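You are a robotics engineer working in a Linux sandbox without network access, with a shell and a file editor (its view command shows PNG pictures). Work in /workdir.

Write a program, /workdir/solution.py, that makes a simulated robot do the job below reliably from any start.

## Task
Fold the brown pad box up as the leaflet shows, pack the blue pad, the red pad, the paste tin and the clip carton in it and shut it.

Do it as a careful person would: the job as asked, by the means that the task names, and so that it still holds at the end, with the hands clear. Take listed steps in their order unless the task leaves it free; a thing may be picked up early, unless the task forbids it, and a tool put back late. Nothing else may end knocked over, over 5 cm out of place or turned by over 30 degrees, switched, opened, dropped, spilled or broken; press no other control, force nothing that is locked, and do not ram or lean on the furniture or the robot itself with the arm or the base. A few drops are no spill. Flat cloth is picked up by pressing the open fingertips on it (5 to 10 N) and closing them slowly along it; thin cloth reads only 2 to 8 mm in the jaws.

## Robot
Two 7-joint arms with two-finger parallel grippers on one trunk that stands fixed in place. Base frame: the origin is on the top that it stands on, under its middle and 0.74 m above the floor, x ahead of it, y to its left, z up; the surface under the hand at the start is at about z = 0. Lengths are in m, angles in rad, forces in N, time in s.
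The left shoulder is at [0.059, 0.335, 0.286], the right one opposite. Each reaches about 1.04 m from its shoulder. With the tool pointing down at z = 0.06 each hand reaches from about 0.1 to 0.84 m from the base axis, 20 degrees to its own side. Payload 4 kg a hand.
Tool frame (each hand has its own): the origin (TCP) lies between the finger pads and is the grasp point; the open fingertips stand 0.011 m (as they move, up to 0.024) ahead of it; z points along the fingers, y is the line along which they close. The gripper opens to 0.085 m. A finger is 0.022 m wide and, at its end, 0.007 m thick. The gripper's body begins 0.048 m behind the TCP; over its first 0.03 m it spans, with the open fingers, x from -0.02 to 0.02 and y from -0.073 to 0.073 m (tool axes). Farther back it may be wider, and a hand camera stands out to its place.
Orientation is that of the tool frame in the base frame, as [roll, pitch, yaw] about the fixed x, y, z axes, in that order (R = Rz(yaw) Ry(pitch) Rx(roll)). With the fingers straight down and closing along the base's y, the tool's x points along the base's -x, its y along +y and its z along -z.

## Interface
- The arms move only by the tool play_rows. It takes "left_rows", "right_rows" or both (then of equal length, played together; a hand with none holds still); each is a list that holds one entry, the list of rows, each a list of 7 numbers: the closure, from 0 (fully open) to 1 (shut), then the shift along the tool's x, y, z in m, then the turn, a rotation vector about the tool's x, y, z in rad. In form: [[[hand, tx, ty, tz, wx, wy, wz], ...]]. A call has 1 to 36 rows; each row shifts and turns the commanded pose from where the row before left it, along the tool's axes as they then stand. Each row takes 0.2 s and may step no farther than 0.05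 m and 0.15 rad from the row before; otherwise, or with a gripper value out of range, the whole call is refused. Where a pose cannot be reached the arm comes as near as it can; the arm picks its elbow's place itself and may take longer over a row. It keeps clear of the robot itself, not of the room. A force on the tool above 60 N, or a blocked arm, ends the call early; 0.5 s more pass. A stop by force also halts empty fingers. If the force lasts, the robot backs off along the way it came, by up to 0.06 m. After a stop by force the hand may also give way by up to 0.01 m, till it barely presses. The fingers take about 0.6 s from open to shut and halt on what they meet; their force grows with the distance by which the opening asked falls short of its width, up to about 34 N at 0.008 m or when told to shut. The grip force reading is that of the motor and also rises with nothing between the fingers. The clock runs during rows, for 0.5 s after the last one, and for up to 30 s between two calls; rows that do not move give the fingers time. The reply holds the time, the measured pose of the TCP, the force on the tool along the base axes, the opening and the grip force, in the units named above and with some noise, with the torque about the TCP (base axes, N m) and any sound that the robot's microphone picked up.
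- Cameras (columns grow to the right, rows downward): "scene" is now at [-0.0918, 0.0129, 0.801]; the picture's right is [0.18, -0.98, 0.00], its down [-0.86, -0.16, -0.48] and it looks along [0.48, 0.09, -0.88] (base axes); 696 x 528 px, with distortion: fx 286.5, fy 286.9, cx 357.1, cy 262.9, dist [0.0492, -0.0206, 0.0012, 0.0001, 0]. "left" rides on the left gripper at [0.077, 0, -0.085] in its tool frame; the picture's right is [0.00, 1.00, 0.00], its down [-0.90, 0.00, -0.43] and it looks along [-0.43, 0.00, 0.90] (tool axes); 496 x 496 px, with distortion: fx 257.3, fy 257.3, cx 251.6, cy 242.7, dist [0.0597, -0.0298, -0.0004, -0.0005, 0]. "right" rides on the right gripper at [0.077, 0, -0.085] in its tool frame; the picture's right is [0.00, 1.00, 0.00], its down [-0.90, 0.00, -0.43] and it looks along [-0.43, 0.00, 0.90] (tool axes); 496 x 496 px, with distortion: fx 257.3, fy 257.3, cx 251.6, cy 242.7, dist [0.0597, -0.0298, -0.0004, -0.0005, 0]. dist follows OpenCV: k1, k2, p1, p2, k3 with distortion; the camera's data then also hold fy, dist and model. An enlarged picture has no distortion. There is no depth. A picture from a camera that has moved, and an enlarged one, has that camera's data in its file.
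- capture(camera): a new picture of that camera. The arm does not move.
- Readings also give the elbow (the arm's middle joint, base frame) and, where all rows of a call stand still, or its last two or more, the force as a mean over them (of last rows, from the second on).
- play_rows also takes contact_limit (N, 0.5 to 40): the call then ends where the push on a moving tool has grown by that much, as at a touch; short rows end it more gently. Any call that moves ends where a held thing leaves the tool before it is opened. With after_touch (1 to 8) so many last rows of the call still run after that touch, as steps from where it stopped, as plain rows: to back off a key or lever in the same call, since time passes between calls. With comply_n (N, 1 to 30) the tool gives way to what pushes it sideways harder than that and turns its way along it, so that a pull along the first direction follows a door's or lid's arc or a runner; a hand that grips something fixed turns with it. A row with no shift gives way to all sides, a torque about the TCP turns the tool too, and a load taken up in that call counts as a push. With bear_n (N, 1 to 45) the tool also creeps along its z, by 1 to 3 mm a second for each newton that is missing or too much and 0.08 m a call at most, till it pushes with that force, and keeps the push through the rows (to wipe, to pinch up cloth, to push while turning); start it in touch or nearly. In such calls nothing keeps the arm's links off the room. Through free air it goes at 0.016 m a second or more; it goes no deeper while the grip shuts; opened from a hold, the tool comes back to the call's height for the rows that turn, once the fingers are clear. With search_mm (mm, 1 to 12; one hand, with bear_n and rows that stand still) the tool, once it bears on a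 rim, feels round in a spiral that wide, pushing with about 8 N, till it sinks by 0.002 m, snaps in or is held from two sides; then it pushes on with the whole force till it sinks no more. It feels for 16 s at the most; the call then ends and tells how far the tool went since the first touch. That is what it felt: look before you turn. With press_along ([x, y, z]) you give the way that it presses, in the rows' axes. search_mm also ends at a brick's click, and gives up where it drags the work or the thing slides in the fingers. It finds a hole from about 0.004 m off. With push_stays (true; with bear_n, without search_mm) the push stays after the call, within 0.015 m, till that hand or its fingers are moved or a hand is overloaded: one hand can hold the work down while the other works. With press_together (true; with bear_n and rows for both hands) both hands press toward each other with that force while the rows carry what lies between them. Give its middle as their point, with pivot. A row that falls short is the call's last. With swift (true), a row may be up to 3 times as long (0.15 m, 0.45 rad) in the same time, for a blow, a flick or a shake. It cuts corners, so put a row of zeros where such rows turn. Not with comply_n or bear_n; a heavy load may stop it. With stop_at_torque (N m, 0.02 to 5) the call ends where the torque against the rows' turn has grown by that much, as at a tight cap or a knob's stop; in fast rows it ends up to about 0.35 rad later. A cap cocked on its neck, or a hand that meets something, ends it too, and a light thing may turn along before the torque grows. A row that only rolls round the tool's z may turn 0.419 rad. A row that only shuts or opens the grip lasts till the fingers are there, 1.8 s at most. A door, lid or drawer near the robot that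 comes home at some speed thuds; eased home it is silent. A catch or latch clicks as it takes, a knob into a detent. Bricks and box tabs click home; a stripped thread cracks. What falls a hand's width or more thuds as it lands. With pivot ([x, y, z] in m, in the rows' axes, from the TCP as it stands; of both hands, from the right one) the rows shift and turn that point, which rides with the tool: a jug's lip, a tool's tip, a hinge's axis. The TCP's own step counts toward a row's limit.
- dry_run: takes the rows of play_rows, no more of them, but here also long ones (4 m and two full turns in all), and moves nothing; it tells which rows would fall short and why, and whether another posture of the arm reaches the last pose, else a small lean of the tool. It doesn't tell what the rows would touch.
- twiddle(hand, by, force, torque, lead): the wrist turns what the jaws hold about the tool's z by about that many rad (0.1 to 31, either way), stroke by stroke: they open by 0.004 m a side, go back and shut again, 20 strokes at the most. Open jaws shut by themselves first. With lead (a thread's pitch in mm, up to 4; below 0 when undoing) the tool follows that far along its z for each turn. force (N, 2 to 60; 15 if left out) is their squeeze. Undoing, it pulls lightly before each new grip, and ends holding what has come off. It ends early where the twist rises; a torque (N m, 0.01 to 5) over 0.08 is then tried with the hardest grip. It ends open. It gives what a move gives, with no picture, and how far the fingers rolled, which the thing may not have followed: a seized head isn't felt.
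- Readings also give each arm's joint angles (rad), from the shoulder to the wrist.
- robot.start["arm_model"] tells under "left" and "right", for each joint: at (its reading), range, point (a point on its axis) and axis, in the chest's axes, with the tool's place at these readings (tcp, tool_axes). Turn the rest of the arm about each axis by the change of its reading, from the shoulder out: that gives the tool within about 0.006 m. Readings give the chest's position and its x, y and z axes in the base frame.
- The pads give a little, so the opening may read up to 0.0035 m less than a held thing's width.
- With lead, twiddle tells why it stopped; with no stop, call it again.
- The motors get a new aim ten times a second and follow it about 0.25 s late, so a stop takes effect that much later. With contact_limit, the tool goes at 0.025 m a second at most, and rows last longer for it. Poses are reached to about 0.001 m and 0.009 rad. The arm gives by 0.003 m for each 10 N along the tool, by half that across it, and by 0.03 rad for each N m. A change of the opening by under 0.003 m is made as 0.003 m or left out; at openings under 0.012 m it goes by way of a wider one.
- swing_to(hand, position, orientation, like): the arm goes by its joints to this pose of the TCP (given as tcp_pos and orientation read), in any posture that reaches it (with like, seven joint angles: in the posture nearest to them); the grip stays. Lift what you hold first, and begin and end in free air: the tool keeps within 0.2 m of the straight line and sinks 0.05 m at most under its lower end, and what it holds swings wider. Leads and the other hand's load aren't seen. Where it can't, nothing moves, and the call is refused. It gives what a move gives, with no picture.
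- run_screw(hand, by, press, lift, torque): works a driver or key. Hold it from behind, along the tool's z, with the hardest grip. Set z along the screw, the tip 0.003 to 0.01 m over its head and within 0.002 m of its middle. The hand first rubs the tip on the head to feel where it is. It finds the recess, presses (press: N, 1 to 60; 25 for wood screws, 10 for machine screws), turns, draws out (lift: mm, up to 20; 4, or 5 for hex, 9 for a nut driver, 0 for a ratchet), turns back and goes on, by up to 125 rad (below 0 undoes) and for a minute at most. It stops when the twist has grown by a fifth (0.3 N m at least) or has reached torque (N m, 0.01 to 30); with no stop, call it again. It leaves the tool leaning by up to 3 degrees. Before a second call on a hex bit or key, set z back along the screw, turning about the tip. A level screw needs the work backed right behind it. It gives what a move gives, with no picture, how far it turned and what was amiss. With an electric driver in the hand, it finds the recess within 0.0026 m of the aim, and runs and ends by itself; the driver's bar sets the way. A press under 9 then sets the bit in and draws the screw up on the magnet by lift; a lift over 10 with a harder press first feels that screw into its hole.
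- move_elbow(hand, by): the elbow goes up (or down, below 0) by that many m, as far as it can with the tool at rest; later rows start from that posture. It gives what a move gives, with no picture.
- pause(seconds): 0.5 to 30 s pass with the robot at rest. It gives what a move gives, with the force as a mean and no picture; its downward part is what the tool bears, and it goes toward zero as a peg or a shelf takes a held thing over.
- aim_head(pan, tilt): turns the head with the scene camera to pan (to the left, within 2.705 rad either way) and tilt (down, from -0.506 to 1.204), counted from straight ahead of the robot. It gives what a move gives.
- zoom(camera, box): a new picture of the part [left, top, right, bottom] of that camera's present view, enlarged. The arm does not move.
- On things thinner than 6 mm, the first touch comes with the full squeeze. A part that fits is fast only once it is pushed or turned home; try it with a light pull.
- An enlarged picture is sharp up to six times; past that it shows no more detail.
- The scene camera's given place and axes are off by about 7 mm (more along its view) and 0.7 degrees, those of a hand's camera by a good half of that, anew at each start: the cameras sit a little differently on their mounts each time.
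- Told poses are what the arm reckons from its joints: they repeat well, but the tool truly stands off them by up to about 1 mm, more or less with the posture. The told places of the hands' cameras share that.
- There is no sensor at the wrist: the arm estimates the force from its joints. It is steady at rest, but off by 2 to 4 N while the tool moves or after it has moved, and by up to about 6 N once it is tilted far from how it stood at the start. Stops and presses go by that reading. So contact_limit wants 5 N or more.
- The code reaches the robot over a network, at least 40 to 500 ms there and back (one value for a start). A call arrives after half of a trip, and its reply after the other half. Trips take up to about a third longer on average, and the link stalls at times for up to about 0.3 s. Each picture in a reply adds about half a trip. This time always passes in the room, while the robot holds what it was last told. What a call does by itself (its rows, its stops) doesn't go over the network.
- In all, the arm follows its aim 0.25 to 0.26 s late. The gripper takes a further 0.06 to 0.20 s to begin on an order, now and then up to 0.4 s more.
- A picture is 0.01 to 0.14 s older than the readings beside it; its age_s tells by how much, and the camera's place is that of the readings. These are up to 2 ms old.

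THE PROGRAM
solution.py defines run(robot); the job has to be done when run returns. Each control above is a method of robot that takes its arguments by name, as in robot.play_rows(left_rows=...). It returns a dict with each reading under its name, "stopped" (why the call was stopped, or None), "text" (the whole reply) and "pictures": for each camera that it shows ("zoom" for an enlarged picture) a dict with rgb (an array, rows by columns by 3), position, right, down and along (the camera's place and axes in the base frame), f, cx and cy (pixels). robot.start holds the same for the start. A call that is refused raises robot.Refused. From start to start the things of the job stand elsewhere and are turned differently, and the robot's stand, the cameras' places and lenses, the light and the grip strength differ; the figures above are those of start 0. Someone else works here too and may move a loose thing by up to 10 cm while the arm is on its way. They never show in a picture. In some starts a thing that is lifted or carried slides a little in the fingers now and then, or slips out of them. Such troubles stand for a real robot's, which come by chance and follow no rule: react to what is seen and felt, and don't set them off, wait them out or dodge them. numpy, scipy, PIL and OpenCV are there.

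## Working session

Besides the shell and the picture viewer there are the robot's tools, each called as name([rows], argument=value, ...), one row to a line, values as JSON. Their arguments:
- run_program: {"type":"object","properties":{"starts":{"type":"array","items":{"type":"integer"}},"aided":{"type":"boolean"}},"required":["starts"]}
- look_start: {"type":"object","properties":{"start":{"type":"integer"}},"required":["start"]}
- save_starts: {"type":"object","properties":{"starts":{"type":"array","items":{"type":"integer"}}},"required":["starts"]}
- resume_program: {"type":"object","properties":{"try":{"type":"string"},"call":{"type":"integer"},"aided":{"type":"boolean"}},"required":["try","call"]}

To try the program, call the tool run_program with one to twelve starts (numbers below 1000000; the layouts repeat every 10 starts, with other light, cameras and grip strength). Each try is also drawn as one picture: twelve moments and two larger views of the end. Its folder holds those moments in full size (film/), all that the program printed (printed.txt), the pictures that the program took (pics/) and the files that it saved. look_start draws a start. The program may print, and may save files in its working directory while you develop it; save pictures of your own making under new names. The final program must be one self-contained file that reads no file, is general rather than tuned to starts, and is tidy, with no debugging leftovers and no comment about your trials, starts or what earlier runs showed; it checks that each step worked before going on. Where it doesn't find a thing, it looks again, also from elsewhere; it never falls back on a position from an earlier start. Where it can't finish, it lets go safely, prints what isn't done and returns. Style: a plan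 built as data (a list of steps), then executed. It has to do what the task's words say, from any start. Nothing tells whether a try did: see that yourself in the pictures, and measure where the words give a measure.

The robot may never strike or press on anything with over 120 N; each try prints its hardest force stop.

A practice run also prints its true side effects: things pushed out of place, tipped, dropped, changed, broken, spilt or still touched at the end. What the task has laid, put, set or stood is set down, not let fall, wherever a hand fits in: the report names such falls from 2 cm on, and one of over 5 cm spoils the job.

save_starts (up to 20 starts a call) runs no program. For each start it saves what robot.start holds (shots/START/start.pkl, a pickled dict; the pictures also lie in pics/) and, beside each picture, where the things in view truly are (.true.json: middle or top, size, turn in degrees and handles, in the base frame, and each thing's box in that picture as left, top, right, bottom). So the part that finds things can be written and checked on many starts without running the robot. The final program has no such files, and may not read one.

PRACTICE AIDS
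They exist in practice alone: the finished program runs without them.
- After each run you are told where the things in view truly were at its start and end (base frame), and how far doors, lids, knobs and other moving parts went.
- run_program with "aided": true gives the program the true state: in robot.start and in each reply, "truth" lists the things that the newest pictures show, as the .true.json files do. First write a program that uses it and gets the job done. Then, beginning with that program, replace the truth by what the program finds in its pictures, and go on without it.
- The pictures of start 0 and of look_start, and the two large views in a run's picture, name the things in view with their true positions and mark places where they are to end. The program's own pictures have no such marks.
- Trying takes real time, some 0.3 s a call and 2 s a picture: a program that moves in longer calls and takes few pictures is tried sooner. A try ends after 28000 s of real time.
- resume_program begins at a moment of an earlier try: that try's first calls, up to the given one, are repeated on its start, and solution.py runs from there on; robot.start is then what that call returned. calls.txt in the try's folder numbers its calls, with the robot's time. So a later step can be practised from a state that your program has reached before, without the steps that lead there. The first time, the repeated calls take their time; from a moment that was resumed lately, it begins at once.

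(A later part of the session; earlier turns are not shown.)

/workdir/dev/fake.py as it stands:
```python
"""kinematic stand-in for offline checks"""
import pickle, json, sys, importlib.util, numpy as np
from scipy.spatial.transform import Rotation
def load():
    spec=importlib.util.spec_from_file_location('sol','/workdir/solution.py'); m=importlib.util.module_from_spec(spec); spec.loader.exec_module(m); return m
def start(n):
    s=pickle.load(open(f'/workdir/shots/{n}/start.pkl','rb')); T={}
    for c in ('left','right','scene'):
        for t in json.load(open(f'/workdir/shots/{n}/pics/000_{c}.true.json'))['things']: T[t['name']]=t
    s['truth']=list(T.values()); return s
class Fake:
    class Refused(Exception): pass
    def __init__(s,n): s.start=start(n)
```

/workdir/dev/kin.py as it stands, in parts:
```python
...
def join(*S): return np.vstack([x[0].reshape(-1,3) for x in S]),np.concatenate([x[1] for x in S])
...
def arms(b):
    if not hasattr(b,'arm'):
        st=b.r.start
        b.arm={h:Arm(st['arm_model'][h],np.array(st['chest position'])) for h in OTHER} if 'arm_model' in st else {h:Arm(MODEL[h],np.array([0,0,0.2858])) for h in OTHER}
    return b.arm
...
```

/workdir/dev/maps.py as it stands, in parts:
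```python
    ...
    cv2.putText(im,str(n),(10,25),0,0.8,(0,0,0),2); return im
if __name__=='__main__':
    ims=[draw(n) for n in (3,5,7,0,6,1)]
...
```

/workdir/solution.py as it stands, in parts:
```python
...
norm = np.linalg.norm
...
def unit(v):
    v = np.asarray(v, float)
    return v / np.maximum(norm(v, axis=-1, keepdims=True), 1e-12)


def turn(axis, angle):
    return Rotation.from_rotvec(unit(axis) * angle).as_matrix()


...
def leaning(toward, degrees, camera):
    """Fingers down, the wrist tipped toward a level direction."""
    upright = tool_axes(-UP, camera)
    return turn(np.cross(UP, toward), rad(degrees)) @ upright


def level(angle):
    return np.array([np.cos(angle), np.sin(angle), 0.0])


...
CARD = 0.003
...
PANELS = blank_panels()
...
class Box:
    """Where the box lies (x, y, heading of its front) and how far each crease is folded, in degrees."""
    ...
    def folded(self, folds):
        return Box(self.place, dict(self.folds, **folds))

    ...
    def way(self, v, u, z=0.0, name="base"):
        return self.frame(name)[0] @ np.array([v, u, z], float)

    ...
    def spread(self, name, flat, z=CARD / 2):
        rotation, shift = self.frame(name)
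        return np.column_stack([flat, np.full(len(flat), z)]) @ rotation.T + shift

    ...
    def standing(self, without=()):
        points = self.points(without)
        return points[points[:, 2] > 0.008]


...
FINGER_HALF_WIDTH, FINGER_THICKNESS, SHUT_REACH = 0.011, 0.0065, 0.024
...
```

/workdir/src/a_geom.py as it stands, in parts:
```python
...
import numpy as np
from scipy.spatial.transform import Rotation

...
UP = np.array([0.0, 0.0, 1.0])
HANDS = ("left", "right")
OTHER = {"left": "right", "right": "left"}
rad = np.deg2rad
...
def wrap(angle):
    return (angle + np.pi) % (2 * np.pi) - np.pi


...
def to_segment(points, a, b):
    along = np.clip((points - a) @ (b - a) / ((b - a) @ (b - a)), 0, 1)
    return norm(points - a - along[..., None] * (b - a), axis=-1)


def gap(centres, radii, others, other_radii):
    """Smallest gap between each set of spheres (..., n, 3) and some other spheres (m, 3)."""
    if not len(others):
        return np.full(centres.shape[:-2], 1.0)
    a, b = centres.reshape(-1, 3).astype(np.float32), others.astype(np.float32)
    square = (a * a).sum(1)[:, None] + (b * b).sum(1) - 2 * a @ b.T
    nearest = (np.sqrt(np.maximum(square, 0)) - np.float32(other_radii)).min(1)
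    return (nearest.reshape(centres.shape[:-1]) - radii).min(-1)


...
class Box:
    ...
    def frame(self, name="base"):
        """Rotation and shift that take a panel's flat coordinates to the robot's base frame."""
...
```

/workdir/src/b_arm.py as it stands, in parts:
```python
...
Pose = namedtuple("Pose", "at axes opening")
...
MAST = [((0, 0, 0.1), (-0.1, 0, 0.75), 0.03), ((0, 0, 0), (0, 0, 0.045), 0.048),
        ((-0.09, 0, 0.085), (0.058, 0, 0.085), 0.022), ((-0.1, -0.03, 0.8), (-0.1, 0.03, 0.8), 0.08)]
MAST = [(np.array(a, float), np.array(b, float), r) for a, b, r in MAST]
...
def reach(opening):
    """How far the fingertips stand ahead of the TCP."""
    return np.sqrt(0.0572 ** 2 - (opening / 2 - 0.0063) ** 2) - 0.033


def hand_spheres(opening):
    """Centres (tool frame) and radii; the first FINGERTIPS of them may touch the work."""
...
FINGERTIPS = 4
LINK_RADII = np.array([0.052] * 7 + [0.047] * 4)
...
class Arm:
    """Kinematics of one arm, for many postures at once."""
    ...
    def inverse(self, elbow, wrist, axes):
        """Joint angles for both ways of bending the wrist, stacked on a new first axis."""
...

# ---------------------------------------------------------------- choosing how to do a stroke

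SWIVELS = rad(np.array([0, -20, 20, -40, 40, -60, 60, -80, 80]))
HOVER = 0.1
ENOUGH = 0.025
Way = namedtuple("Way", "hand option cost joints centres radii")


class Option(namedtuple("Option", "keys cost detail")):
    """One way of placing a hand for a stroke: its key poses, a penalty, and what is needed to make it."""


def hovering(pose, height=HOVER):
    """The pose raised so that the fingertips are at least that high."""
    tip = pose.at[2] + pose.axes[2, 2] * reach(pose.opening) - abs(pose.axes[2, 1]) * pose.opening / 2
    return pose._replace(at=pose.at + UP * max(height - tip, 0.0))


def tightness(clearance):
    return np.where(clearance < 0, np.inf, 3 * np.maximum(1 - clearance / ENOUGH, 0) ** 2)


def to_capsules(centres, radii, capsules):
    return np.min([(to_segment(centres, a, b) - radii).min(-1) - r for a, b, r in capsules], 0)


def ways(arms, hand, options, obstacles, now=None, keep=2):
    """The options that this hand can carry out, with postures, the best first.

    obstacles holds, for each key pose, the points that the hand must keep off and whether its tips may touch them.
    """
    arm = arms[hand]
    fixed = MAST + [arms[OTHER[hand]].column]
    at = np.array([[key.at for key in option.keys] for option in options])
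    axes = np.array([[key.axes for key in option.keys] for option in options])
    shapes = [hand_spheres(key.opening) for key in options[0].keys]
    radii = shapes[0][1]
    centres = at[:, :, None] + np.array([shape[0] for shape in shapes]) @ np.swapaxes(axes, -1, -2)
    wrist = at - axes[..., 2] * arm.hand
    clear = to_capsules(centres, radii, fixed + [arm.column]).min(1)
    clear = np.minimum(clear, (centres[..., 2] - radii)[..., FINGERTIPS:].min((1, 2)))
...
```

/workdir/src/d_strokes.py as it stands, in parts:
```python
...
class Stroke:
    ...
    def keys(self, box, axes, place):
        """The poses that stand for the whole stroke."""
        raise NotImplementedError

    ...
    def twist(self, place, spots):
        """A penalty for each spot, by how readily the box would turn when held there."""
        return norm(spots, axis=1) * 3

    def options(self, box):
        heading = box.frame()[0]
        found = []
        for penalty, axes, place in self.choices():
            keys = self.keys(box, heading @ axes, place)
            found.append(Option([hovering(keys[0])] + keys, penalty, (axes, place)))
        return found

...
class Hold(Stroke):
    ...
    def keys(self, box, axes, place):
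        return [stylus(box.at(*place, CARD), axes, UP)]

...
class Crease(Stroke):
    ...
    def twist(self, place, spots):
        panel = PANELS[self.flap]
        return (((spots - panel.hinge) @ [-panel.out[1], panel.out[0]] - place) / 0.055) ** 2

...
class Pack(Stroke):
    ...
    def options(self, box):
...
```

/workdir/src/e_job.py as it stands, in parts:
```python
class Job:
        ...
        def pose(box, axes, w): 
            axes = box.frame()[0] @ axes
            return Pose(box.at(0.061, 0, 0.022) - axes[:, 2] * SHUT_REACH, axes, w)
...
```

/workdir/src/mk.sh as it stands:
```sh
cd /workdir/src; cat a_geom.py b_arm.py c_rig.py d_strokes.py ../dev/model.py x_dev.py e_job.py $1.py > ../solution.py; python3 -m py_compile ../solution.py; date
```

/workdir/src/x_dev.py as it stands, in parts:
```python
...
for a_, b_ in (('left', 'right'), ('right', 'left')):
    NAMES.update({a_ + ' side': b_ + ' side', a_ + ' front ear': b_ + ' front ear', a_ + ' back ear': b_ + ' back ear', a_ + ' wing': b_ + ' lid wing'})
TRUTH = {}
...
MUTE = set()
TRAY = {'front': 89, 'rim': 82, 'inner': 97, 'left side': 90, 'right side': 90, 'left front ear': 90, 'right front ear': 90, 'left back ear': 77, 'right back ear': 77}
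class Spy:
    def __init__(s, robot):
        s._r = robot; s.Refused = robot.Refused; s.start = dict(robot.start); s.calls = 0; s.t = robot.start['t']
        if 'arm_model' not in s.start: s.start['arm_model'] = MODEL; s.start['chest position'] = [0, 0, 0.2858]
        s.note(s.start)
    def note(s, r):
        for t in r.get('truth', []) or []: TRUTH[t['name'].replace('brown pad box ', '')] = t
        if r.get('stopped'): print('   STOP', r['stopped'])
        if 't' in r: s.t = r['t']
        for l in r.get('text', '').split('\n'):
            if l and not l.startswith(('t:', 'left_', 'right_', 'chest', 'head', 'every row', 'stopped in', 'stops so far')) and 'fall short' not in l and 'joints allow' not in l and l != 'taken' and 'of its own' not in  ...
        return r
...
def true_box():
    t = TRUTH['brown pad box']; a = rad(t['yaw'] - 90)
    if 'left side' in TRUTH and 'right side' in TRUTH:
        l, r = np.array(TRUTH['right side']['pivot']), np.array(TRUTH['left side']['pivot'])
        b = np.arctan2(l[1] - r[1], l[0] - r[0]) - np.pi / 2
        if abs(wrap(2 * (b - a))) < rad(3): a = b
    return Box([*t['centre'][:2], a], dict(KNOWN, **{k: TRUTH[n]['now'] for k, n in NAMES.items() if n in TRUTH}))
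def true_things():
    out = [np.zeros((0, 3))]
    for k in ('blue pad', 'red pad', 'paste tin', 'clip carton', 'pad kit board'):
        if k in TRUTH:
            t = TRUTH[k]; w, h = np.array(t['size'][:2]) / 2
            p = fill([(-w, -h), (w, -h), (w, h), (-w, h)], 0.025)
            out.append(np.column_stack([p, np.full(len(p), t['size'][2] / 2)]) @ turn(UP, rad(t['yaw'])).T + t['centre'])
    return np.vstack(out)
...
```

View /workdir/dev/m.png

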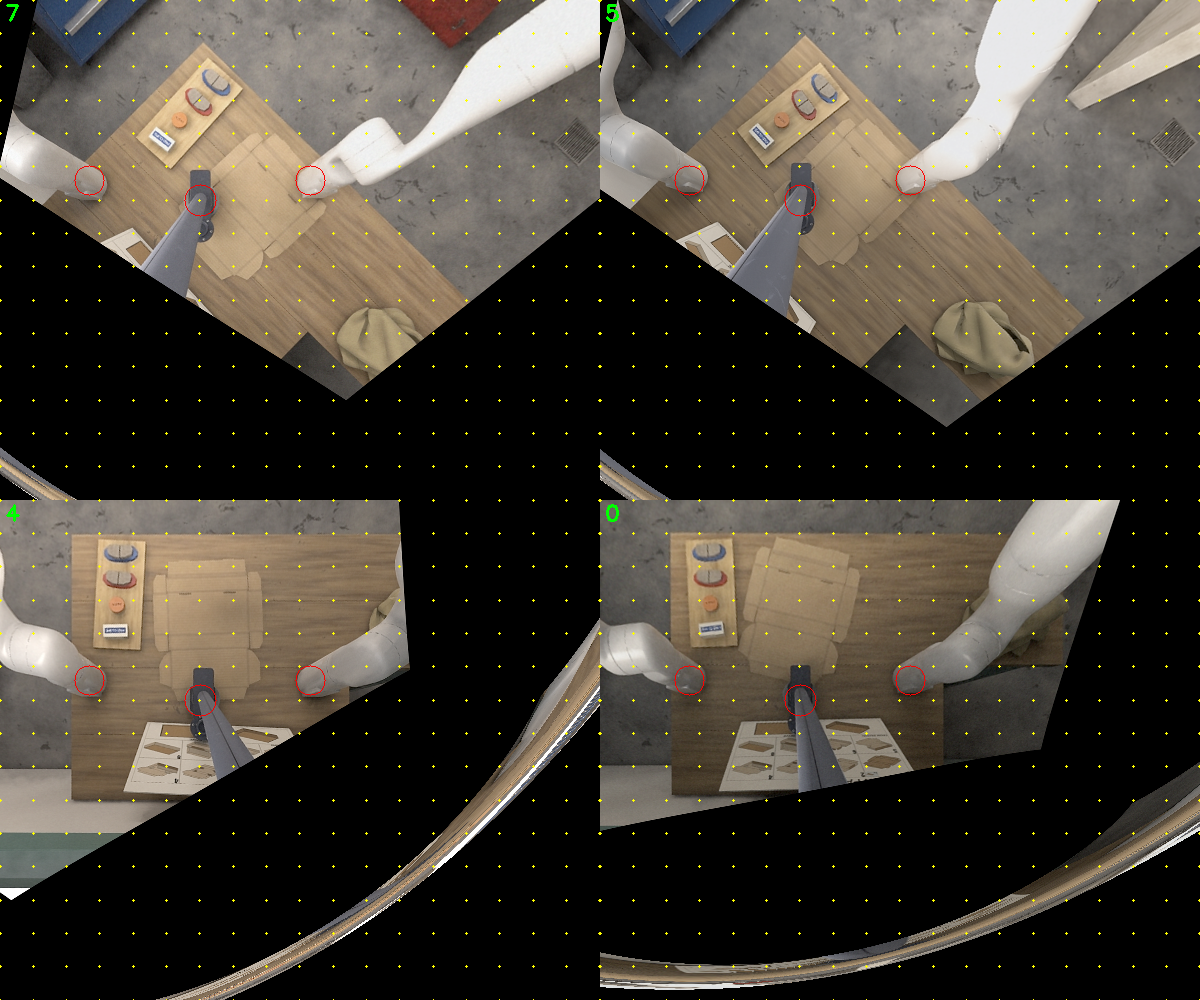

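```bash
cd /workdir; cp -r src src_old; python3 - <<'E'
import re
s=open('src/b_arm.py').read()
i=s.index('# ---------------------------------------------------------------- choosing how to do a stroke')
s=s[:i]+'''# ---------------------------------------------------------------- choosing how to do a stroke

SWIVELS = rad(np.array([0, -20, 20, -40, 40, -60, 60, -80, 80]))
HOVER = 0.1
ENOUGH = 0.025
Option = namedtuple("Option", "penalty keys axes place")
Menu = namedtuple("Menu", "options at axes centres clear")
Way = namedtuple("Way", "hand option cost joints start centres")
HAND_RADII = hand_spheres(0)[1]
BODY_RADII = np.concatenate([HAND_RADII, LINK_RADII])


def hovering(pose, height=HOVER):
    """The pose raised so that the fingertips are at least that high."""
    tip = pose.at[2] + pose.axes[2, 2] * reach(pose.opening) - abs(pose.axes[2, 1]) * pose.opening / 2
    return pose._replace(at=pose.at + UP * max(height - tip, 0.0))


def tightness(clearance):
    return np.where(clearance < 0, np.inf, 3 * np.maximum(1 - clearance / ENOUGH, 0) ** 2)


def to_capsules(centres, radii, capsules):
    return np.min([(to_segment(centres, a, b) - radii).min(-1) - r for a, b, r in capsules], 0)


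def make_menu(options, obstacles=()):
    """The options in which the hand clears the bench and, at each key pose, (points, how many spheres may touch)."""
    at = np.array([[key.at for key in option.keys] for option in options])
    axes = np.array([[key.axes for key in option.keys] for option in options])
    shapes = np.array([hand_spheres(key.opening)[0] for key in options[0].keys])
    centres = at[:, :, None] + shapes @ np.swapaxes(axes, -1, -2)
    clear = (centres[..., 2] - HAND_RADII)[..., FINGERTIPS:].min((1, 2))
    for k, (points, first) in enumerate(obstacles):
        clear = np.minimum(clear, 2 * gap(centres[:, k, first:], HAND_RADII[first:], points, 0.002))
    kept = np.flatnonzero(clear > 0)
    return Menu([options[i] for i in kept], at[kept], axes[kept], centres[kept], clear[kept])


def placed(menu, box):
    """A menu that was made in the box's own frame, for the place where the box lies."""
    rotation, shift = box.frame()
    return menu._replace(at=menu.at @ rotation.T + shift, axes=rotation @ menu.axes,
                         centres=menu.centres @ rotation.T + shift)


def ways(arms, hand, menu, things, now=None, most=None):
    """The options that this hand can carry out, each in its two best postures, the cheapest first."""
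    arm = arms[hand]
    fixed = MAST + [arms[OTHER[hand]].column]
    wrist = menu.at - menu.axes[..., 2] * arm.hand
    clear = np.minimum(menu.clear, to_capsules(menu.centres, HAND_RADII, fixed + [arm.column]).min(1))
    alive = np.flatnonzero((clear > 0) & (arm.elbow(wrist, 0.0)[1].min(1) > 0.04))
    if len(alive) and things is not None:
        room = (things.query(menu.centres[alive], distance_upper_bound=0.08)[0] - HAND_RADII).min((1, 2))
        clear[alive] = np.minimum(clear[alive], 2 * room)
        alive = alive[clear[alive] > 0]
    if not len(alive):
        return []
    wrist, axes = wrist[alive, None], menu.axes[alive, None]
    elbow, _ = arm.elbow(wrist, SWIVELS[:, None, None])
    links = arm.links(elbow, wrist)
    room = np.minimum(to_capsules(links, LINK_RADII, fixed).min(-1), links[..., 2].min((-1, -2)) - 0.12)
    joints = arm.inverse(elbow, wrist, axes)
    joints[..., 1:, :] = joints[..., :1, :] + np.cumsum(wrap(np.diff(joints, axis=-2)), -2)
    margin = np.minimum(joints - arm.low, arm.high - joints).min((-1, -2))
    cost = (np.array([menu.options[i].penalty for i in alive])[:, None] + 0.3 * np.abs(SWIVELS)
            + tightness(np.minimum(clear[alive, None], room))
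            + np.where(margin < 0.04, np.inf, 1.5 * np.maximum(1 - margin / 0.3, 0) ** 2)
            + np.abs(np.diff(joints, axis=-2)).max((-1, -2), initial=0.8) - 0.8)
    if now is not None:
        cost = cost + 0.12 * np.abs(joints[..., 0, :] - now).max(-1)
    bend, cost = cost.argmin(0), cost.min(0)
    cost[cost > np.sort(cost, 1)[:, 1:2]] = np.inf
    order = np.argsort(cost, None)[:np.isfinite(cost).sum()]
    if most and len(order) > most:
        order = np.append(order[:(most + 1) // 2], order[np.linspace((most + 1) // 2, len(order) - 1, most // 2, dtype=int)])
    return [Way(hand, menu.options[alive[n]], cost[n, s], joints[bend[n, s], n, s, 0],
                Pose(menu.at[alive[n], 0], menu.axes[alive[n], 0], menu.options[alive[n]].keys[0].opening),
                np.concatenate([menu.centres[alive[n]], links[n, s]], -2))
            for n, s in zip(*np.unravel_index(order, cost.shape))]


def pairs(workers, helpers, stroke, count=1):
    """The cheapest (cost, worker, helper) in which the two arms keep clear of each other."""
    found = []
    if not helpers:
        return found
    bodies = np.array([helper.centres for helper in helpers])
    costs = np.array([helper.cost for helper in helpers])
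    spots = np.array([helper.option.place for helper in helpers])
    for worker in workers:
        total = costs + stroke.twist(worker.option.place, spots)
        limit = found[-1][0] - worker.cost if len(found) == count else np.inf
        for mine, theirs in stroke.meetings:
            near = np.flatnonzero(total < limit)
            swept = worker.centres[mine].reshape(-1, 3)
            room = gap(bodies[near, theirs], BODY_RADII, swept, np.resize(BODY_RADII, len(swept)))
            total[near] += tightness(room - 0.01)
        if total.min() < limit:
            found.append((worker.cost + total.min(), worker, helpers[total.argmin()]))
            found = sorted(found, key=lambda pair: pair[0])[:count]
    return found

'''
open('src/b_arm.py','w').write(s)
s=open('src/a_geom.py').read()
s=s.replace("from scipy.spatial.transform import Rotation","from scipy.spatial import cKDTree\nfrom scipy.spatial.transform import Rotation")
s=s.replace('''    if not len(others):
        return np.full(centres.shape[:-2], 1.0)''','''    if not len(others) or not len(centres):
        return np.full(centres.shape[:-2], 1.0)''')
open('src/a_geom.py','w').write(s)
E
cat runs/029_start0/printed.txt | cut -c1-150 | head -50; grep -n "Roll" -A22 runs/028_start0/printed.txt | cut -c1-150 | head -40
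```

```text
Pinch front plan 4.2s ['0.6', '0.6', '0.6', '0.6']
   right z[ 0.  0. -1.] x[0. 1. 0.] 0.03 c0.3 left z[ 0.18  0.18 -0.97] x[-0.7 -0.7 -0.3] (-0.02, -0.03) c0.2
  held    F49 R64 I30 lS88 rS87 lfe86 rfe84 lbe77 rbe76 | lag [ 0  0 12] F [-4  4 28] w0 | 0.310 -0.005 -13 t0 #17 319s
  (0.118, 0.022, 36, 0.085) F49 R64 I30 lS88 rS87 lfe85 rfe84 lbe77 rbe76 | lag [0 0 0] F [-1  0  1] w85 | 0.310 -0.005 -13 t0 #18 322s
  (0.085, 0.03, 36, 0.085) F57 R63 I30 lS88 rS86 lfe86 rfe85 lbe77 rbe76 | lag [0 0 0] F [ 1 -1  0] w85 | 0.310 -0.005 -13 t0 #19 324s
  (0.064, 0.037, 36, 0.085) F88 R62 I30 lS87 rS85 lfe89 rfe92 lbe77 rbe76 | lag [ 2  0 -1] F [ 3  1 -2] w85 | 0.310 -0.005 -13 t0 #20 326s
  (0.064, 0.037, 36, 0.043) F89 R62 I30 lS87 rS86 lfe90 rfe93 lbe77 rbe76 | lag [1 0 1] F [ 1 -1  1] w44 | 0.310 -0.005 -13 t0 #21 328s
  (0.064, 0.034, 22, 0.038) F89 R62 I30 lS87 rS86 lfe90 rfe92 lbe77 rbe76 | lag [1 0 0] F [ 2 -1  1] w39 | 0.310 -0.005 -13 t0 #22 330s
  (0.064, 0.028, 7, 0.033) F91 R81 I34 lS89 rS88 lfe91 rfe95 lbe77 rbe76 | lag [1 1 1] F [2 0 4] w34 | 0.310 -0.005 -13 t0 #23 332s
  (0.064, 0.018, 0, 0.029) F90 R96 I41 lS90 rS90 lfe90 rfe92 lbe77 rbe76 | lag [1 1 2] F [ 4 -1  6] w31 | 0.310 -0.005 -13 t0 #24 335s
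  (0.0645, 0.006, 0, 0.029) F90 R98 I50 lS90 rS90 lfe90 rfe90 lbe77 rbe76 | lag [1 1 2] F [2 0 5] w31 | 0.310 -0.005 -13 t0 #25 337s
  w0.022  F89 R97 I59 lS90 rS90 lfe90 rfe90 lbe77 rbe76 | lag [-1  1  2] F [1 0 4] w25 | 0.310 -0.005 -13 t0 #26 338s
  w0.016  F88 R95 I64 lS90 rS90 lfe90 rfe90 lbe77 rbe76 | lag [-2  1  2] F [-1 -1  4] w23 | 0.310 -0.005 -13 t0 #27 340s
  w0.010  F88 R89 I73 lS90 rS90 lfe90 rfe90 lbe77 rbe76 | lag [-4  1  2] F [-4  0  7] w22 | 0.310 -0.005 -13 t0 #28 341s
  shut    F88 R83 I82 lS90 rS90 lfe90 rfe90 lbe77 rbe76 | lag [-3  1  2] F [-2  0  4] w20 | 0.311 -0.006 -13 t0 #30 343s
  lean5   F88 R79 I89 lS90 rS90 lfe90 rfe90 lbe77 rbe76 | lag [2 1 2] F [3 0 4] w18 | 0.311 -0.006 -13 t0 #31 344s
  lean10  F89 R71 I102 lS90 rS90 lfe90 rfe90 lbe77 rbe76 | lag [2 1 1] F [ 1 -2  3] w14 | 0.310 -0.006 -13 t0 #32 346s
  lean15  F89 R71 I99 lS90 rS90 lfe90 rfe90 lbe77 rbe76 | lag [-1  1  2] F [-3 -2  3] w16 | 0.310 -0.006 -13 t0 #33 348s
  lean0   F90 R72 I108 lS90 rS90 lfe90 rfe90 lbe77 rbe76 | lag [4 1 2] F [6 0 5] w9 | 0.310 -0.006 -13 t0 #34 350s
  open    F89 R81 I98 lS90 rS90 lfe90 rfe90 lbe77 rbe76 | lag [4 1 2] F [ 0 -1  0] w35 | 0.310 -0.006 -13 t0 #35 351s
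  rest    F89 R81 I98 lS90 rS90 lfe90 rfe90 lbe77 rbe76 | lag [0 0 0] F [-1 -1 -1] w35 | 0.310 -0.006 -13 t0 #36 353s
45:Roll front plan 2.9s ['0.5', '0.5', '0.6', '0.6']
46-   left z[ 0.  0. -1.] x[-0. -1.  0.] -0.03 c0.1 right z[ 0.26 -0.   -0.97] x[-0. -1. -0.] (-0.045, 0.03) c0.2
47-  held    F45 R50 lS77 rS78 lfe75 rfe76 lbe77 rbe76 | lag [-1  0 15] F [-4 -7 34] w0 | 0.310 -0.005 -14 t0 #106 258s
48-  (0.12, 0.02) F45 R56 lS77 rS78 lfe75 rfe76 lbe77 rbe76 | lag [0 0 0] F [1 0 1] w0 | 0.310 -0.005 -14 t0 #107 262s
49-  (0.085, 0.025) F69 R63 lS77 rS78 lfe83 rfe83 lbe77 rbe76 | lag [2 0 2] F [5 1 0] w0 | 0.310 -0.005 -14 t0 #108 264s
50-  (0.068, 0.03) F92 R56 lS79 rS79 lfe105 rfe105 lbe77 rbe76 | lag [2 0 0] F [ 5  0 -4] w0 | 0.310 -0.005 -14 t0 #109 265s
51-  (0.066, 0.045) F84 R56 lS80 rS80 lfe90 rfe91 lbe77 rbe76 | lag [1 0 0] F [2 1 1] w0 | 0.310 -0.005 -14 t0 #110 266s
52-  (0.056, 0.056) F78 R64 lS80 rS80 lfe90 rfe87 lbe77 rbe76 | lag [0 0 0] F [ 1 -1  0] w0 | 0.310 -0.005 -14 t0 #111 268s
53-  (0.04, 0.058) F82 R71 lS82 rS82 lfe92 rfe92 lbe77 rbe76 | lag [0 0 1] F [0 0 1] w0 | 0.310 -0.005 -14 t0 #112 269s
54-  (0.03, 0.054) F87 R76 I3 lS84 rS84 lfe98 rfe98 lbe77 rbe76 | lag [1 0 1] F [3 2 2] w0 | 0.310 -0.005 -14 t0 #113 270s
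55-  (0.026, 0.046) F88 R87 I4 lS88 rS88 lfe95 rfe96 lbe77 rbe76 | lag [0 0 1] F [2 0 2] w0 | 0.310 -0.005 -14 t0 #114 271s
56-  (0.026, 0.036) F86 R97 I9 lS90 rS90 lfe95 rfe89 lbe77 rbe76 | lag [1 0 3] F [-1  1  8] w0 | 0.310 -0.005 -14 t0 #115 272s
57-  (0.029, 0.026) F88 R98 I26 lS90 rS90 lfe95 rfe90 lbe77 rbe76 | lag [0 0 5] F [-3  2 10] w0 | 0.310 -0.005 -14 t0 #116 274s
58-  (0.034, 0.018) F88 R98 I47 lS90 rS90 lfe95 rfe90 lbe77 rbe76 | lag [-2  0  8] F [-5  3 15] w0 | 0.310 -0.005 -14 t0 #117 275s
59-  (0.04, 0.012) F88 R98 I59 lS90 rS90 lfe95 rfe90 lbe77 rbe76 | lag [-8 -1  7] F [-15   0  20] w0 | 0.310 -0.005 -14 t0 #118 276s
60-  (0.046, 0.011) F88 R98 I59 lS90 rS90 lfe95 rfe90 lbe77 rbe76 | lag [-12  -1   9] F [-23   2  25] w0 | 0.311 -0.005 -14 t0 #119 277s
61-  (0.03, 0.02) F88 R97 I46 lS90 rS90 lfe95 rfe90 lbe77 rbe76 | lag [-1  0  2] F [-2 -2  3] w0 | 0.312 -0.005 -13 t0 #120 278s
62-  (0.02, 0.04) F73 R80 I35 lS90 rS90 lfe95 rfe88 lbe77 rbe76 | lag [0 1 1] F [2 0 1] w0 | 0.312 -0.005 -13 t0 #121 280s
63-  (0.0, 0.06) F49 R64 I30 lS88 rS87 lfe95 rfe84 lbe77 rbe76 | lag [0 1 0] F [ 0  0 -1] w0 | 0.312 -0.005 -13 t0 #122 282s
64-  rest    F49 R64 I30 lS88 rS87 lfe95 rfe84 lbe77 rbe76 | lag [ -1   6 -17] F [  4   3 -36] w0 | 0.311 -0.005 -14 t0 #123 283s
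65-Pinch front plan 3.2s ['0.6', '0.6', '0.6', '0.6']
66-   left z[ 0.  0. -1.] x[-0. -1.  0.] 0.03 c0.2 right z[ 0.26 -0.   -0.97] x[-0. -1. -0.] (-0.045, -0.03) c0.2
67-  held    F49 R64 I30 lS88 rS87 lfe86 rfe84 lbe77 rbe76 | lag [ 0  0 11] F [-1 -6 29] w0 | 0.311 -0.005 -13 t0 #133 298s
```

```bash
cd /workdir/src; cat > d_strokes.py <<'E'
# ---------------------------------------------------------------- strokes of the fingers
# Poses are worked out in the box's own frame; Grasp takes a hand through them at the place where the box lies.

AHEAD, LEFT = np.eye(3)[:2]
ORIGIN = Box((0, 0, 0))
STIFFNESS = np.array([1500.0, 2600.0])  # of the arm at the fingertip, level and upright, N/m
SIDEWAYS = (0, 15, -15, 28, -28, 40, -40)


def grid(vs, us):
    return list(itertools.product(vs, us))


BASE_SPOTS = grid((-0.04, 0, 0.035), (-0.07, -0.035, 0, 0.035, 0.07))
REAR_SPOTS = grid((-0.045, -0.02), (-0.085, -0.06, -0.03, 0, 0.03, 0.06, 0.085))
MIDDLE_SPOTS = grid((-0.02, 0.005, 0.025), (-0.085, -0.055, -0.025, 0.025, 0.055, 0.085))
LID_SPOTS = grid((-0.145, -0.18), (-0.09, -0.06, -0.02, 0.02, 0.06, 0.09))
TUCK_SPOTS = grid((-0.16, -0.175), (-0.08, -0.04, 0, 0.04, 0.08))
FRONT_PARTS = ("front", "rim", "inner")
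LID_PARTS = ("back", "lid", "tuck", "left wing", "right wing")


def half_span(axes, way):
    """How far the tip of the shut fingers extends from its middle along a direction."""
    return FINGER_HALF_WIDTH * abs(axes[:, 0] @ way) + FINGER_THICKNESS * abs(axes[:, 1] @ way)


def stylus(point, axes, *normals):
    """Shut fingers whose tip rests against the planes through a point that have these normals."""
    middle = point + sum(normal * half_span(axes, normal) for normal in normals)
    return Pose(middle - axes[:, 2] * SHUT_REACH, axes, 0.0)


def edge_on(point, axes, toward, normal):
    """Shut fingers that touch a face at a point, with that edge of their tip that lies toward a direction."""
    across = unit(toward - axes[:, 2] * (toward @ axes[:, 2]))
    middle = -across * half_span(axes, across)
    middle = middle + normal * (half_span(axes, normal) - middle @ normal)
    return Pose(point + middle - axes[:, 2] * SHUT_REACH, axes, 0.0)


def free_leans(leans, count=8, cameras=4):
    """(penalty, orientation) for fingers that may lean and face any way."""
    for lean in leans:
        for toward in np.arange(count if lean else 1) * 2 * np.pi / count:
            for camera in np.arange(cameras) * 2 * np.pi / cameras:
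                yield (lean / 40) ** 2, leaning(level(toward), lean, level(toward + camera))


def square_leans(out, sideways, outward, cameras=(0, 1, 2, 3)):
    """(penalty, orientation) for fingers that keep one face square to a level direction."""
    for side, radial, camera in itertools.product(sideways, outward, cameras):
        axes = turn(out, rad(side)) @ leaning(out, radial, turn(UP, camera * np.pi / 2) @ out)
        yield (side / 40) ** 2 + (radial / 20) ** 2, axes


class Stroke:
    """Something that one hand does to the box while the other holds it."""

    moving = ()                      # the panels that it moves
    stages = ()                      # the folds at each key pose
    result = {}                      # the folds that it leaves
    spots = BASE_SPOTS               # where the other hand may hold the box down
    meetings = ((slice(None), -1),)  # key poses of the two hands that occur together
    hover = HOVER

    def choices(self):
        """(penalty, orientation, place) for each way of doing it."""
        raise NotImplementedError

    def keys(self, axes, place):
        """The poses that stand for the whole stroke."""
        raise NotImplementedError

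    def twist(self, place, spots):
        """A penalty for each spot, by how readily the box would turn when held there."""
        return norm(spots, axis=1) * 3

    def helper(self, box):
        return Hold(self.spots, self.swept(box))

    def swept(self, box):
        return np.vstack([box.folded(stage).standing() for stage in ({}, *self.stages)])

    def obstacles(self, box):
        return [(box.standing(), 0)] + [(box.folded(stage).standing(self.moving), FINGERTIPS) for stage in self.stages]

    def menu(self, box):
        options = []
        for penalty, axes, place in self.choices():
            keys = self.keys(axes, place)
            options.append(Option(penalty, [hovering(keys[0], self.hover)] + keys, axes, place))
        return make_menu(options, self.obstacles(box))


class Hold(Stroke):
    """Shut fingers that press the box on the bench."""

    def __init__(self, spots, around):
        self.spots, self.around = spots, around

    def choices(self):
        return [(penalty, axes, spot) for penalty, axes in free_leans((0, 15, 28, 40)) for spot in self.spots]

    def keys(self, axes, place):
        return [stylus(np.array([*place, CARD]), axes, UP)]

    def obstacles(self, box):
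        return [(box.standing(), 0), (self.around, 0)]


class Crease(Stroke):
    """Take a flat flap up by its edge and fold it past upright, so that it keeps a set."""

    outside = 0.009

    def __init__(self, flap, places, over, rest, spots=BASE_SPOTS, carried=(), press=0, edge=13):
        self.flap, self.places, self.over, self.spots, self.press, self.edge = flap, places, over, spots, press, edge
        self.moving = (flap, *carried)
        self.hinge, self.out = (np.array([*pair, 0.0]) for pair in PANELS[flap][1:3])
        self.length = max((ORIGIN.spread(name, PANELS[name].outline) - self.hinge) @ self.out
                          for name in self.moving[:1 + (flap == "rim")][-1:]).max()
        self.stages = [{}, {flap: 60}, {flap: over}]
        self.result = {flap: rest}

    def choices(self):
        return [(penalty + 0.3 * (camera % 2), axes, place) for camera in range(4) for place in self.places
                for penalty, axes in square_leans(self.out, SIDEWAYS, (0, -10), [camera])]

    def twist(self, place, spots):
        return (((spots - self.hinge[:2]) @ np.cross(UP, self.out)[:2] - place) / 0.055) ** 2

    def tip(self, axes, place, s, z):
        """The tip s out from the hinge and z over the bench."""
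        return stylus(self.hinge + np.cross(UP, self.out) * place + self.out * s + UP * z, axes, self.out, UP)

    @staticmethod
    def under(radius, degrees):
        """(s, z) of a point on the flap's outer face."""
        c, s = np.cos(rad(degrees)), np.sin(rad(degrees))
        return radius * c + CARD / 2 * s, CARD / 2 + radius * s - CARD / 2 * c

    def lifting(self, push, degrees):
        """Where to send the tip so that it pushes along the flap and carries its edge by friction."""
        c, s = np.cos(rad(degrees)), np.sin(rad(degrees))
        along = push * np.interp(degrees, (35, 60), (1, 0.6))
        across = 0.35 * self.edge * np.interp(degrees, (0, 12, 35, 60), (0.2, 1, 1, 0.7))
        return self.under(self.length, degrees) + (along * np.array([-c, -s]) + across * np.array([-s, c])) / STIFFNESS

    def tipping(self):
        angles = np.linspace(80, self.over, 9)
        return [self.under(self.length * np.interp(a, (110, 140), (0.6, 0.9)), a) for a in angles]

    def keys(self, axes, place):
        spots = [(self.length + self.outside, 0), self.under(0.7 * self.length, 60), self.tipping()[-1]]
        return [self.tip(axes, place, *spot) for spot in spots]


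class Ear(Stroke):
    """Sweep an ear round its hinge, well past square."""

    back = -58

    def __init__(self, ear, over):
        self.ear, self.over = ear, over
        self.side = {PANELS[ear].parent: 88}
        self.moving = (ear,)
        self.stages = [{}, {ear: 10}, {ear: 80}, {ear: over}]
        self.result = {ear: 0.6 * (over - 22)}

    def choices(self):
        return [(penalty, axes, None) for penalty, axes in free_leans((0, 12, 24, 34))]

    def against(self, axes, degrees, off=0.0):
        panel = PANELS[self.ear]
        box = ORIGIN.folded({**self.side, self.ear: degrees})
        spot = box.at(panel.hinge[0] + 0.034 * panel.out[0], np.sign(panel.hinge[1]) * 0.1575, 0, self.ear)
        normal, down, depth = box.way(0, 0, -1, self.ear), axes[:, 2], 0.022
        across = normal - down * (normal @ down)
        beside = (half_span(axes, normal) + depth * max(-normal @ down, 0) + off) / (across @ across)
        return stylus(spot + across * beside + down * depth, axes)

    def keys(self, axes, place):
        return [self.against(axes, self.back, 0.004)] + [self.against(axes, a) for a in (10, 80, self.over)]


class Raise(Stroke):
    """Pinch a standing flap and draw the wall that carries it up by it."""

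    over = 100

    def __init__(self):
        self.stages = [self.folds(a) for a in (0, self.over / 2, self.over)]

    def keys(self, axes, place):
        return [self.pinching(axes, place, *key) for key in ((0, 0.045), (self.over / 2,), (self.over,))]

    def pinching(self, axes, place, angle, opening=0.0):
        start, now = (ORIGIN.folded(self.folds(a)) for a in (0, angle))
        axes = now.frame(self.carrier)[0] @ start.frame(self.carrier)[0].T @ axes
        return Pose(now.at(*self.spot(place), self.carrier) - axes[:, 2] * SHUT_REACH, axes, opening)


class RaiseFront(Raise):
    moving, spots, carrier = FRONT_PARTS, MIDDLE_SPOTS, "inner"
    result = {"front": 45, "rim": 50}

    def choices(self):
        return [(penalty, axes, place) for place in (0, 0.03, -0.03, 0.06, -0.06)
                for penalty, axes in square_leans(AHEAD, SIDEWAYS[:5], (0,), (1, 3))]

    def twist(self, place, spots):
        return ((spots[:, 1] - place) / 0.12) ** 2 + (0.064 - spots[:, 0]) * 8

    def folds(self, angle):
        return {"front": angle, "rim": 90 - 0.85 * angle}

    def spot(self, place):
        return 0.137, place, CARD / 2


class RaiseBack(Raise):
    moving, carrier = LID_PARTS, "lid"
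    result = {"back": 33, "lid": 4}

    def choices(self):
        return [((lean + 38) ** 2 / 400, turn(AHEAD, rad(8 * side)) @ axes, side) for side in (1, -1)
                for lean in (-45, -35, -25) for _, axes in square_leans(LEFT, (lean,), (0,), (1, 3))]

    def twist(self, place, spots):
        return ((spots[:, 1] - 0.05 * place) / 0.12) ** 2 + (spots[:, 0] + 0.064) * 8

    def folds(self, angle):
        return {"back": angle, "lid": -0.16 * angle}

    def spot(self, place):
        return -0.175, place * 0.1123, 0.019


class Roll(Stroke):
    """Shut fingers roll the inner wall over the ears and down, so that its crease breaks."""

    moving, spots = FRONT_PARTS, REAR_SPOTS
    stages = [{}, {"front": 90, "rim": 55}, {"front": 90, "rim": 90}, {"front": 90, "rim": 95, "inner": 55}]
    result = {"front": 49, "rim": 64, "inner": 30}
    # (v, z) of the tip's rear edge
    path = [(0.12, 0.02), (0.085, 0.025), (0.068, 0.03), (0.066, 0.045), (0.056, 0.056), (0.04, 0.058), (0.03, 0.054),
            (0.026, 0.046), (0.026, 0.036), (0.029, 0.026), (0.034, 0.018), (0.038, 0.014)]

    def choices(self):
        return [(penalty + abs(place), axes, place) for place in (0, 0.03, -0.03)
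                for penalty, axes in square_leans(AHEAD, SIDEWAYS[:5], (0, 10), (1, 3))]

    @staticmethod
    def tip(axes, place, v, z):
        return stylus(np.array([v, place, z]), axes, AHEAD, UP)

    def keys(self, axes, place):
        return [self.tip(axes, place, *self.path[k]) for k in (0, 3, 7, 11)]


class Pinch(Stroke):
    """One finger holds the front wall up while the other brings the inner wall down and its tabs home."""

    moving, spots = FRONT_PARTS, REAR_SPOTS
    result = dict.fromkeys(FRONT_PARTS + ("left side", "right side", "left front ear", "right front ear"), 90)
    stages = [{}, {"front": 90}, {"front": 90, "rim": 100}, result]
    # (v, z) of the outer fingertip, outward lean, opening
    path = [(0.118, 0.022, 36, 0.085), (0.085, 0.03, 36, 0.085), (0.064, 0.037, 36, 0.085), (0.064, 0.037, 36, 0.043),
            (0.064, 0.034, 22, 0.038), (0.064, 0.028, 7, 0.033), (0.064, 0.018, 0, 0.029), (0.0645, 0.006, 0, 0.029)]

    def choices(self):
        return [(penalty + abs(place), axes, place) for place in (0, 0.03, -0.03)
                for penalty, axes in square_leans(AHEAD, SIDEWAYS[:5], (0,), (1, 3))]

    @staticmethod
    def astride(axes, place, v, z, lean, opening):
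        axes = turn(LEFT, rad(lean)) @ axes
        front = axes[:, 1] * np.sign(axes[0, 1])
        tip = np.array([v, place, z + FINGER_HALF_WIDTH * abs(axes[2, 0])])
        return Pose(tip - front * opening / 2 - axes[:, 2] * reach(opening), axes, opening)

    def keys(self, axes, place):
        return [self.astride(axes, place, *self.path[k]) for k in (0, 2, 5, 7)]


class Close(Stroke):
    """Shut fingers push the lid up and over from behind, back the rear wall, and at last press the lid home."""

    moving, hover = LID_PARTS, 0.17
    ajar, start = 62, 29
    stages = [{}, {"back": 90}, {"back": 90, "lid": ajar}, {"back": 90, "lid": 80}, {"back": 90, "lid": 90}]
    result = {"back": 88, "lid": 92, "tuck": 87}
    meetings = ((3, 1), (3, 2), (4, 2), (4, 3), (5, 3))

    def choices(self):
        return [(penalty + 4 * abs(place), axes, place) for place in (0, 0.025, -0.025)
                for penalty, axes in square_leans(-AHEAD, SIDEWAYS[:5], (0, 10), (0, 2))]

    def helper(self, box):
        return Tuck()

    def twist(self, place, spots):
        return 20 * np.abs(spots - place)

    @staticmethod
    def behind(axes, place, angle, off=0.0):
        """The tip behind the lid, which stands at that angle from flat."""
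        box = ORIGIN.folded({"back": min(angle, 90), "lid": max(angle - 90, 0)})
        if angle < 90:
            return stylus(box.at(-0.2255, place, 0, "lid") - UP * 0.014 - AHEAD * off, axes, -AHEAD, UP)
        spot = box.at(np.interp(angle, (90, 110, 150), (-0.21, -0.205, -0.165)), place, -off, "lid")
        return edge_on(spot, axes, AHEAD, box.way(0, 0, -1, "lid"))

    @staticmethod
    def backing(axes, place, z, off=0.0):
        return stylus(np.array([-0.0655 - off, place, z]), axes, -AHEAD, UP)

    @staticmethod
    def pressing(axes, place, z):
        return stylus(np.array([-0.01, place, z]), axes, UP)

    def keys(self, axes, place):
        return ([self.behind(axes, place, *a) for a in ((self.start, 0.015), (90,), (90 + self.ajar,))]
                + [self.backing(axes, place, 0.028), self.pressing(axes, place, 0.056)])


class Tuck(Stroke):
    """Shut fingers keep the tray from sliding, then fold the tuck in behind the front wall."""

    moving = LID_PARTS + FRONT_PARTS
    stages = [{}, {"back": 90, "lid": Close.ajar}, {"back": 90, "lid": 80}]

    def choices(self):
        return [(penalty / 4 + 4 * abs(place), axes, place) for place in (0, 0.025, -0.025)
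                for penalty, axes in square_leans(AHEAD, SIDEWAYS[:3], (30,), (1, 3))]

    @staticmethod
    def stopping(axes, place, off=0.0):
        return edge_on(np.array([0.0655 + off, place, 0.025]), axes, -AHEAD, AHEAD)

    @staticmethod
    def on_tuck(axes, place, lid, tuck, off=0.0):
        box = ORIGIN.folded({"back": 90, "lid": lid, "tuck": tuck})
        return edge_on(box.at(-0.2425, place, -off, "tuck"), axes, -AHEAD, box.way(0, 0, -1, "tuck"))

    def keys(self, axes, place):
        return [self.stopping(axes, place), self.on_tuck(axes, place, Close.ajar, 45), self.on_tuck(axes, place, 78, 100)]


E
grep -n "def on_tuck" -A6 ../runs/037_start0/solution.py; grep -n "for lid, t, off" -B6 -A6 ../runs/037_start0/solution.py
```

```text
880:    def on_tuck(box, axes, place, lid, tuck, off=0.0):
881-        box = box.folded({"back": 90, "lid": lid, "tuck": tuck})
882-        return edge_on(box.at(-0.2425, place, -off, "tuck"), axes, box.way(-1, 0), box.way(0, 0, -1, "tuck"))
883-
884-    @staticmethod
885-    def on_lid(box, axes, place, off=0.0):
886-        return stylus(box.at(0.035, place, 0.046 + off), axes, UP)
1216-        t0 = box.folds['tuck']
1217-        over = tuck.on_tuck(box, *pb, close.ajar, t0, 0.012)
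1218-        out = tuck.stopping(box, *pb, 0.04)
1219-        rig.move(B, out, out._replace(at=np.append(out.at[:2], over.at[2])), over, tuck.on_tuck(box, *pb, close.ajar + 2, t0 + 10), step=0.015); show(rig, B, 'on tuck')
1220-        rig.move(A, close.behind(box, *pa, 90 + close.ajar, 0.008), close.backing(box, *pa, 0.08, 0.015), close.backing(box, *pa, 0.028, 0.015), step=0.02); show(rig, A, 'off lid')
1221-        rig.move(A, close.backing(box, *pa, 0.028, -0.003), step=0.005); show(rig, A, 'backed')
1222:        for lid, t, off in ((64, 70, -0.002), (65, 85, -0.004), (66, 100, -0.006), (70, 102, -0.007), (74, 102, -0.007), (78, 100, -0.007), (80, 96, -0.006)):
1223-            rig.move(B, tuck.on_tuck(box, *pb, lid, t, off), step=0.004); show(rig, B, 'L%dT%d' % (lid, t))
1224-        rig.shift(B, box.way(0.012, 0, 0.005), step=0.004); show(rig, B, 'let go')
1225-        rig.shift(B, UP * 0.04)
1226-        rig.move(B, tuck.on_lid(box, *pb, 0.035)); show(rig, B, 'up')
1227-        for z in (0.012, 0.006, 0.0, -0.003):
1228-            rig.move(B, tuck.on_lid(box, *pb, z), step=0.004); show(rig, B, 'z%.3f' % z)
```

```bash
cd /workdir; cat > dev/search.py <<'E'
import sys,time,pickle; sys.path.insert(0,'/workdir/dev')
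import fake, numpy as np
src=''.join(open('/workdir/src/'+f).read() for f in ('a_geom.py','b_arm.py','c_rig.py','d_strokes.py','../dev/model.py','x_dev.py'))
exec(src)
def strokes():
    S=[Crease(s+' side',(0,0.04,-0.04),145,88,BASE_SPOTS,(s+' front ear',s+' back ear'),25) for s in HANDS]
    S+=[Ear(s+' '+e+' ear',o) for s in HANDS for e,o in (('front',150),('back',165))]
    S+=[Crease('rim',(0,0.03,-0.03),140,64,BASE_SPOTS,('inner','front'),0,20),RaiseFront(),Roll(),Pinch()]
    S+=[Crease(s+' wing',(0,0.012,-0.012),160,97,LID_SPOTS,(),10) for s in HANDS]
    S+=[Crease('tuck',(0,0.04,-0.04,0.075,-0.075),105,41,TUCK_SPOTS,(),0,21),RaiseBack(),Close()]
    return S
def prepare():
    box=ORIGIN; out=[]
    for s in strokes():
        t=time.time(); m=s.menu(box); h=s.helper(box).menu(box); sw=s.swept(box)
        out.append((s,m,h,sw)); box=box.folded(s.result)
        if __name__=='__main__' and len(sys.argv)<2: print(type(s).__name__,s.moving[0],len(m.options),len(h.options),getattr(s,'length',None),'%.1fs'%(time.time()-t))
    return out
def scene(n):
    st=fake.start(n); TRUTH.clear()
    for t in st['truth']: TRUTH[t['name'].replace('brown pad box ','')]=t
    if 'pad kit board' not in TRUTH:
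        c=np.mean([TRUTH[k]['centre'] for k in ('blue pad','red pad','paste tin','clip carton')],0); TRUTH['pad kit board']=dict(centre=[c[0],c[1],0.006],size=[0.14,0.32,0.012],yaw=92)
    th=true_things(); B=n%10 in (3,5,7,8)
    R=turn(UP,rad(-45) if B else 0); p0,q0=(0.343,0.343) if B else (0.485,0.39)
    lf=np.array([(p0-0.55-0.15*f,q0-q,0.005+0.22*f) for f in np.linspace(0,1,9) for q in np.linspace(0.23,0.59,13)])@R.T
    def on(P):
        l=P@R; p,q=l[...,0]-p0,l[...,1]-q0
        return (p<0)&(q<0)&(p>-0.78)&((q>-0.83)|(p>-0.38))&(q>-0.95)
    arms={h:Arm(st['arm_model'][h],np.array(st['chest position'])) for h in HANDS}
    return arms,np.vstack([th,lf]),on,true_box()
def static(arms,things,on,box,prep):
    R,t=box.frame(); flat=box.points()
    room=things.query(flat)[0].min()
    if room<0.012: return False
    return on(box.points(FRONT_PARTS+('tuck','left side','right side','left wing','right wing','left front ear','right front ear','left back ear','right back ear'))).all()
def rate(arms,things,box,prep,full=False,cut=True):
    R,t=box.frame(); fixed=MAST+[a.column for a in arms.values()]; out=[]
    room=[to_capsules(sw@R.T+t,0,fixed) for s,m,h,sw in prep]
    if cut and min(room)<0.003: return None
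    for (s,m,h,sw),r in zip(prep,room):
        if r<0.003: out.append(np.inf); continue
        pm=placed(m,box); W={k:ways(arms,k,pm,things,None,60 if full else 1) for k in HANDS}
        c=min([w[0].cost for w in W.values() if w],default=np.inf)
        if full and np.isfinite(c):
            ph=placed(h,box); f=[]
            for k in HANDS:
                if W[k]: f+=pairs(W[k],ways(arms,OTHER[k],ph,things,None,500),s)
            c=min([x[0] for x in f],default=np.inf)
        out.append(c)
        if cut and not np.isfinite(c): return None
    return np.array(out)
if __name__=='__main__':
    prep=prepare()
    n=int(sys.argv[1]) if len(sys.argv)>1 else 0
    arms,th,on,box=scene(n); things=cKDTree(th)
    if len(sys.argv)<2:
        for place in (box.place,(0.39,-0.03,0)):
            for full in (0,1):
                t=time.time(); print(rate(arms,things,Box(place),prep,full,False).round(1),time.time()-t)
    else:
        res=[]; t=time.time(); k=0
        for x in np.arange(-0.45,0.46,0.04):
            for y in np.arange(-0.5,0.3,0.04):
                for a in np.arange(-180,180,20):
                    b=Box((x,y,rad(a)))
                    if not static(arms,things,on,b,prep): continue
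                    k+=1; r=rate(arms,things,b,prep)
                    if r is not None: res.append((r.sum(),x,y,a,r))
        print(k,len(res),time.time()-t); res.sort(key=lambda r:r[0]); pickle.dump(res,open(f'/tmp/res{n}.pkl','wb'))
        for c,x,y,a,r in res[:25]: print('%.1f %.2f %.2f %d'%(c,x,y,a),r.round(1))
E
python3 dev/search.py
```

```text
Crease left side 168 1329 0.04200000000000001 0.2s
Crease right side 168 1253 0.04200000000000001 0.4s
Ear left front ear 92 1291 None 0.4s
Ear left back ear 92 1280 None 0.3s
Ear right front ear 92 1225 None 0.6s
Ear right back ear 92 1214 None 0.4s
Crease rim 168 1145 0.047 0.4s
RaiseFront front 50 610 None 0.7s
Roll front 60 596 None 0.4s
Pinch front 30 756 None 0.3s
Crease left wing 162 983 0.03499999999999999 0.3s
Crease right wing 162 888 0.03499999999999999 0.3s
Crease tuck 280 750 0.0345 0.7s
RaiseBack back 12 213 None 0.6s
Close back 60 18 None 0.1s
[0.  0.  0.  0.  0.  0.  0.  0.  0.  0.  1.7 0.1 0.  0.4 0.1] 1.04046630859375
[0.  0.1 0.1 0.4 0.1 0.2 0.  1.2 0.3 0.3 1.9 0.4 0.7 2.3 0.8] 6.89357590675354
[0.  0.  0.  0.  0.  0.  0.  0.  0.  0.1 0.  0.  0.  0.4 0. ] 0.9244551658630371
[0.  0.  0.1 0.1 0.1 0.3 0.1 1.1 0.4 0.4 0.3 0.4 0.6 2.8 0.6] 7.840952634811401
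```

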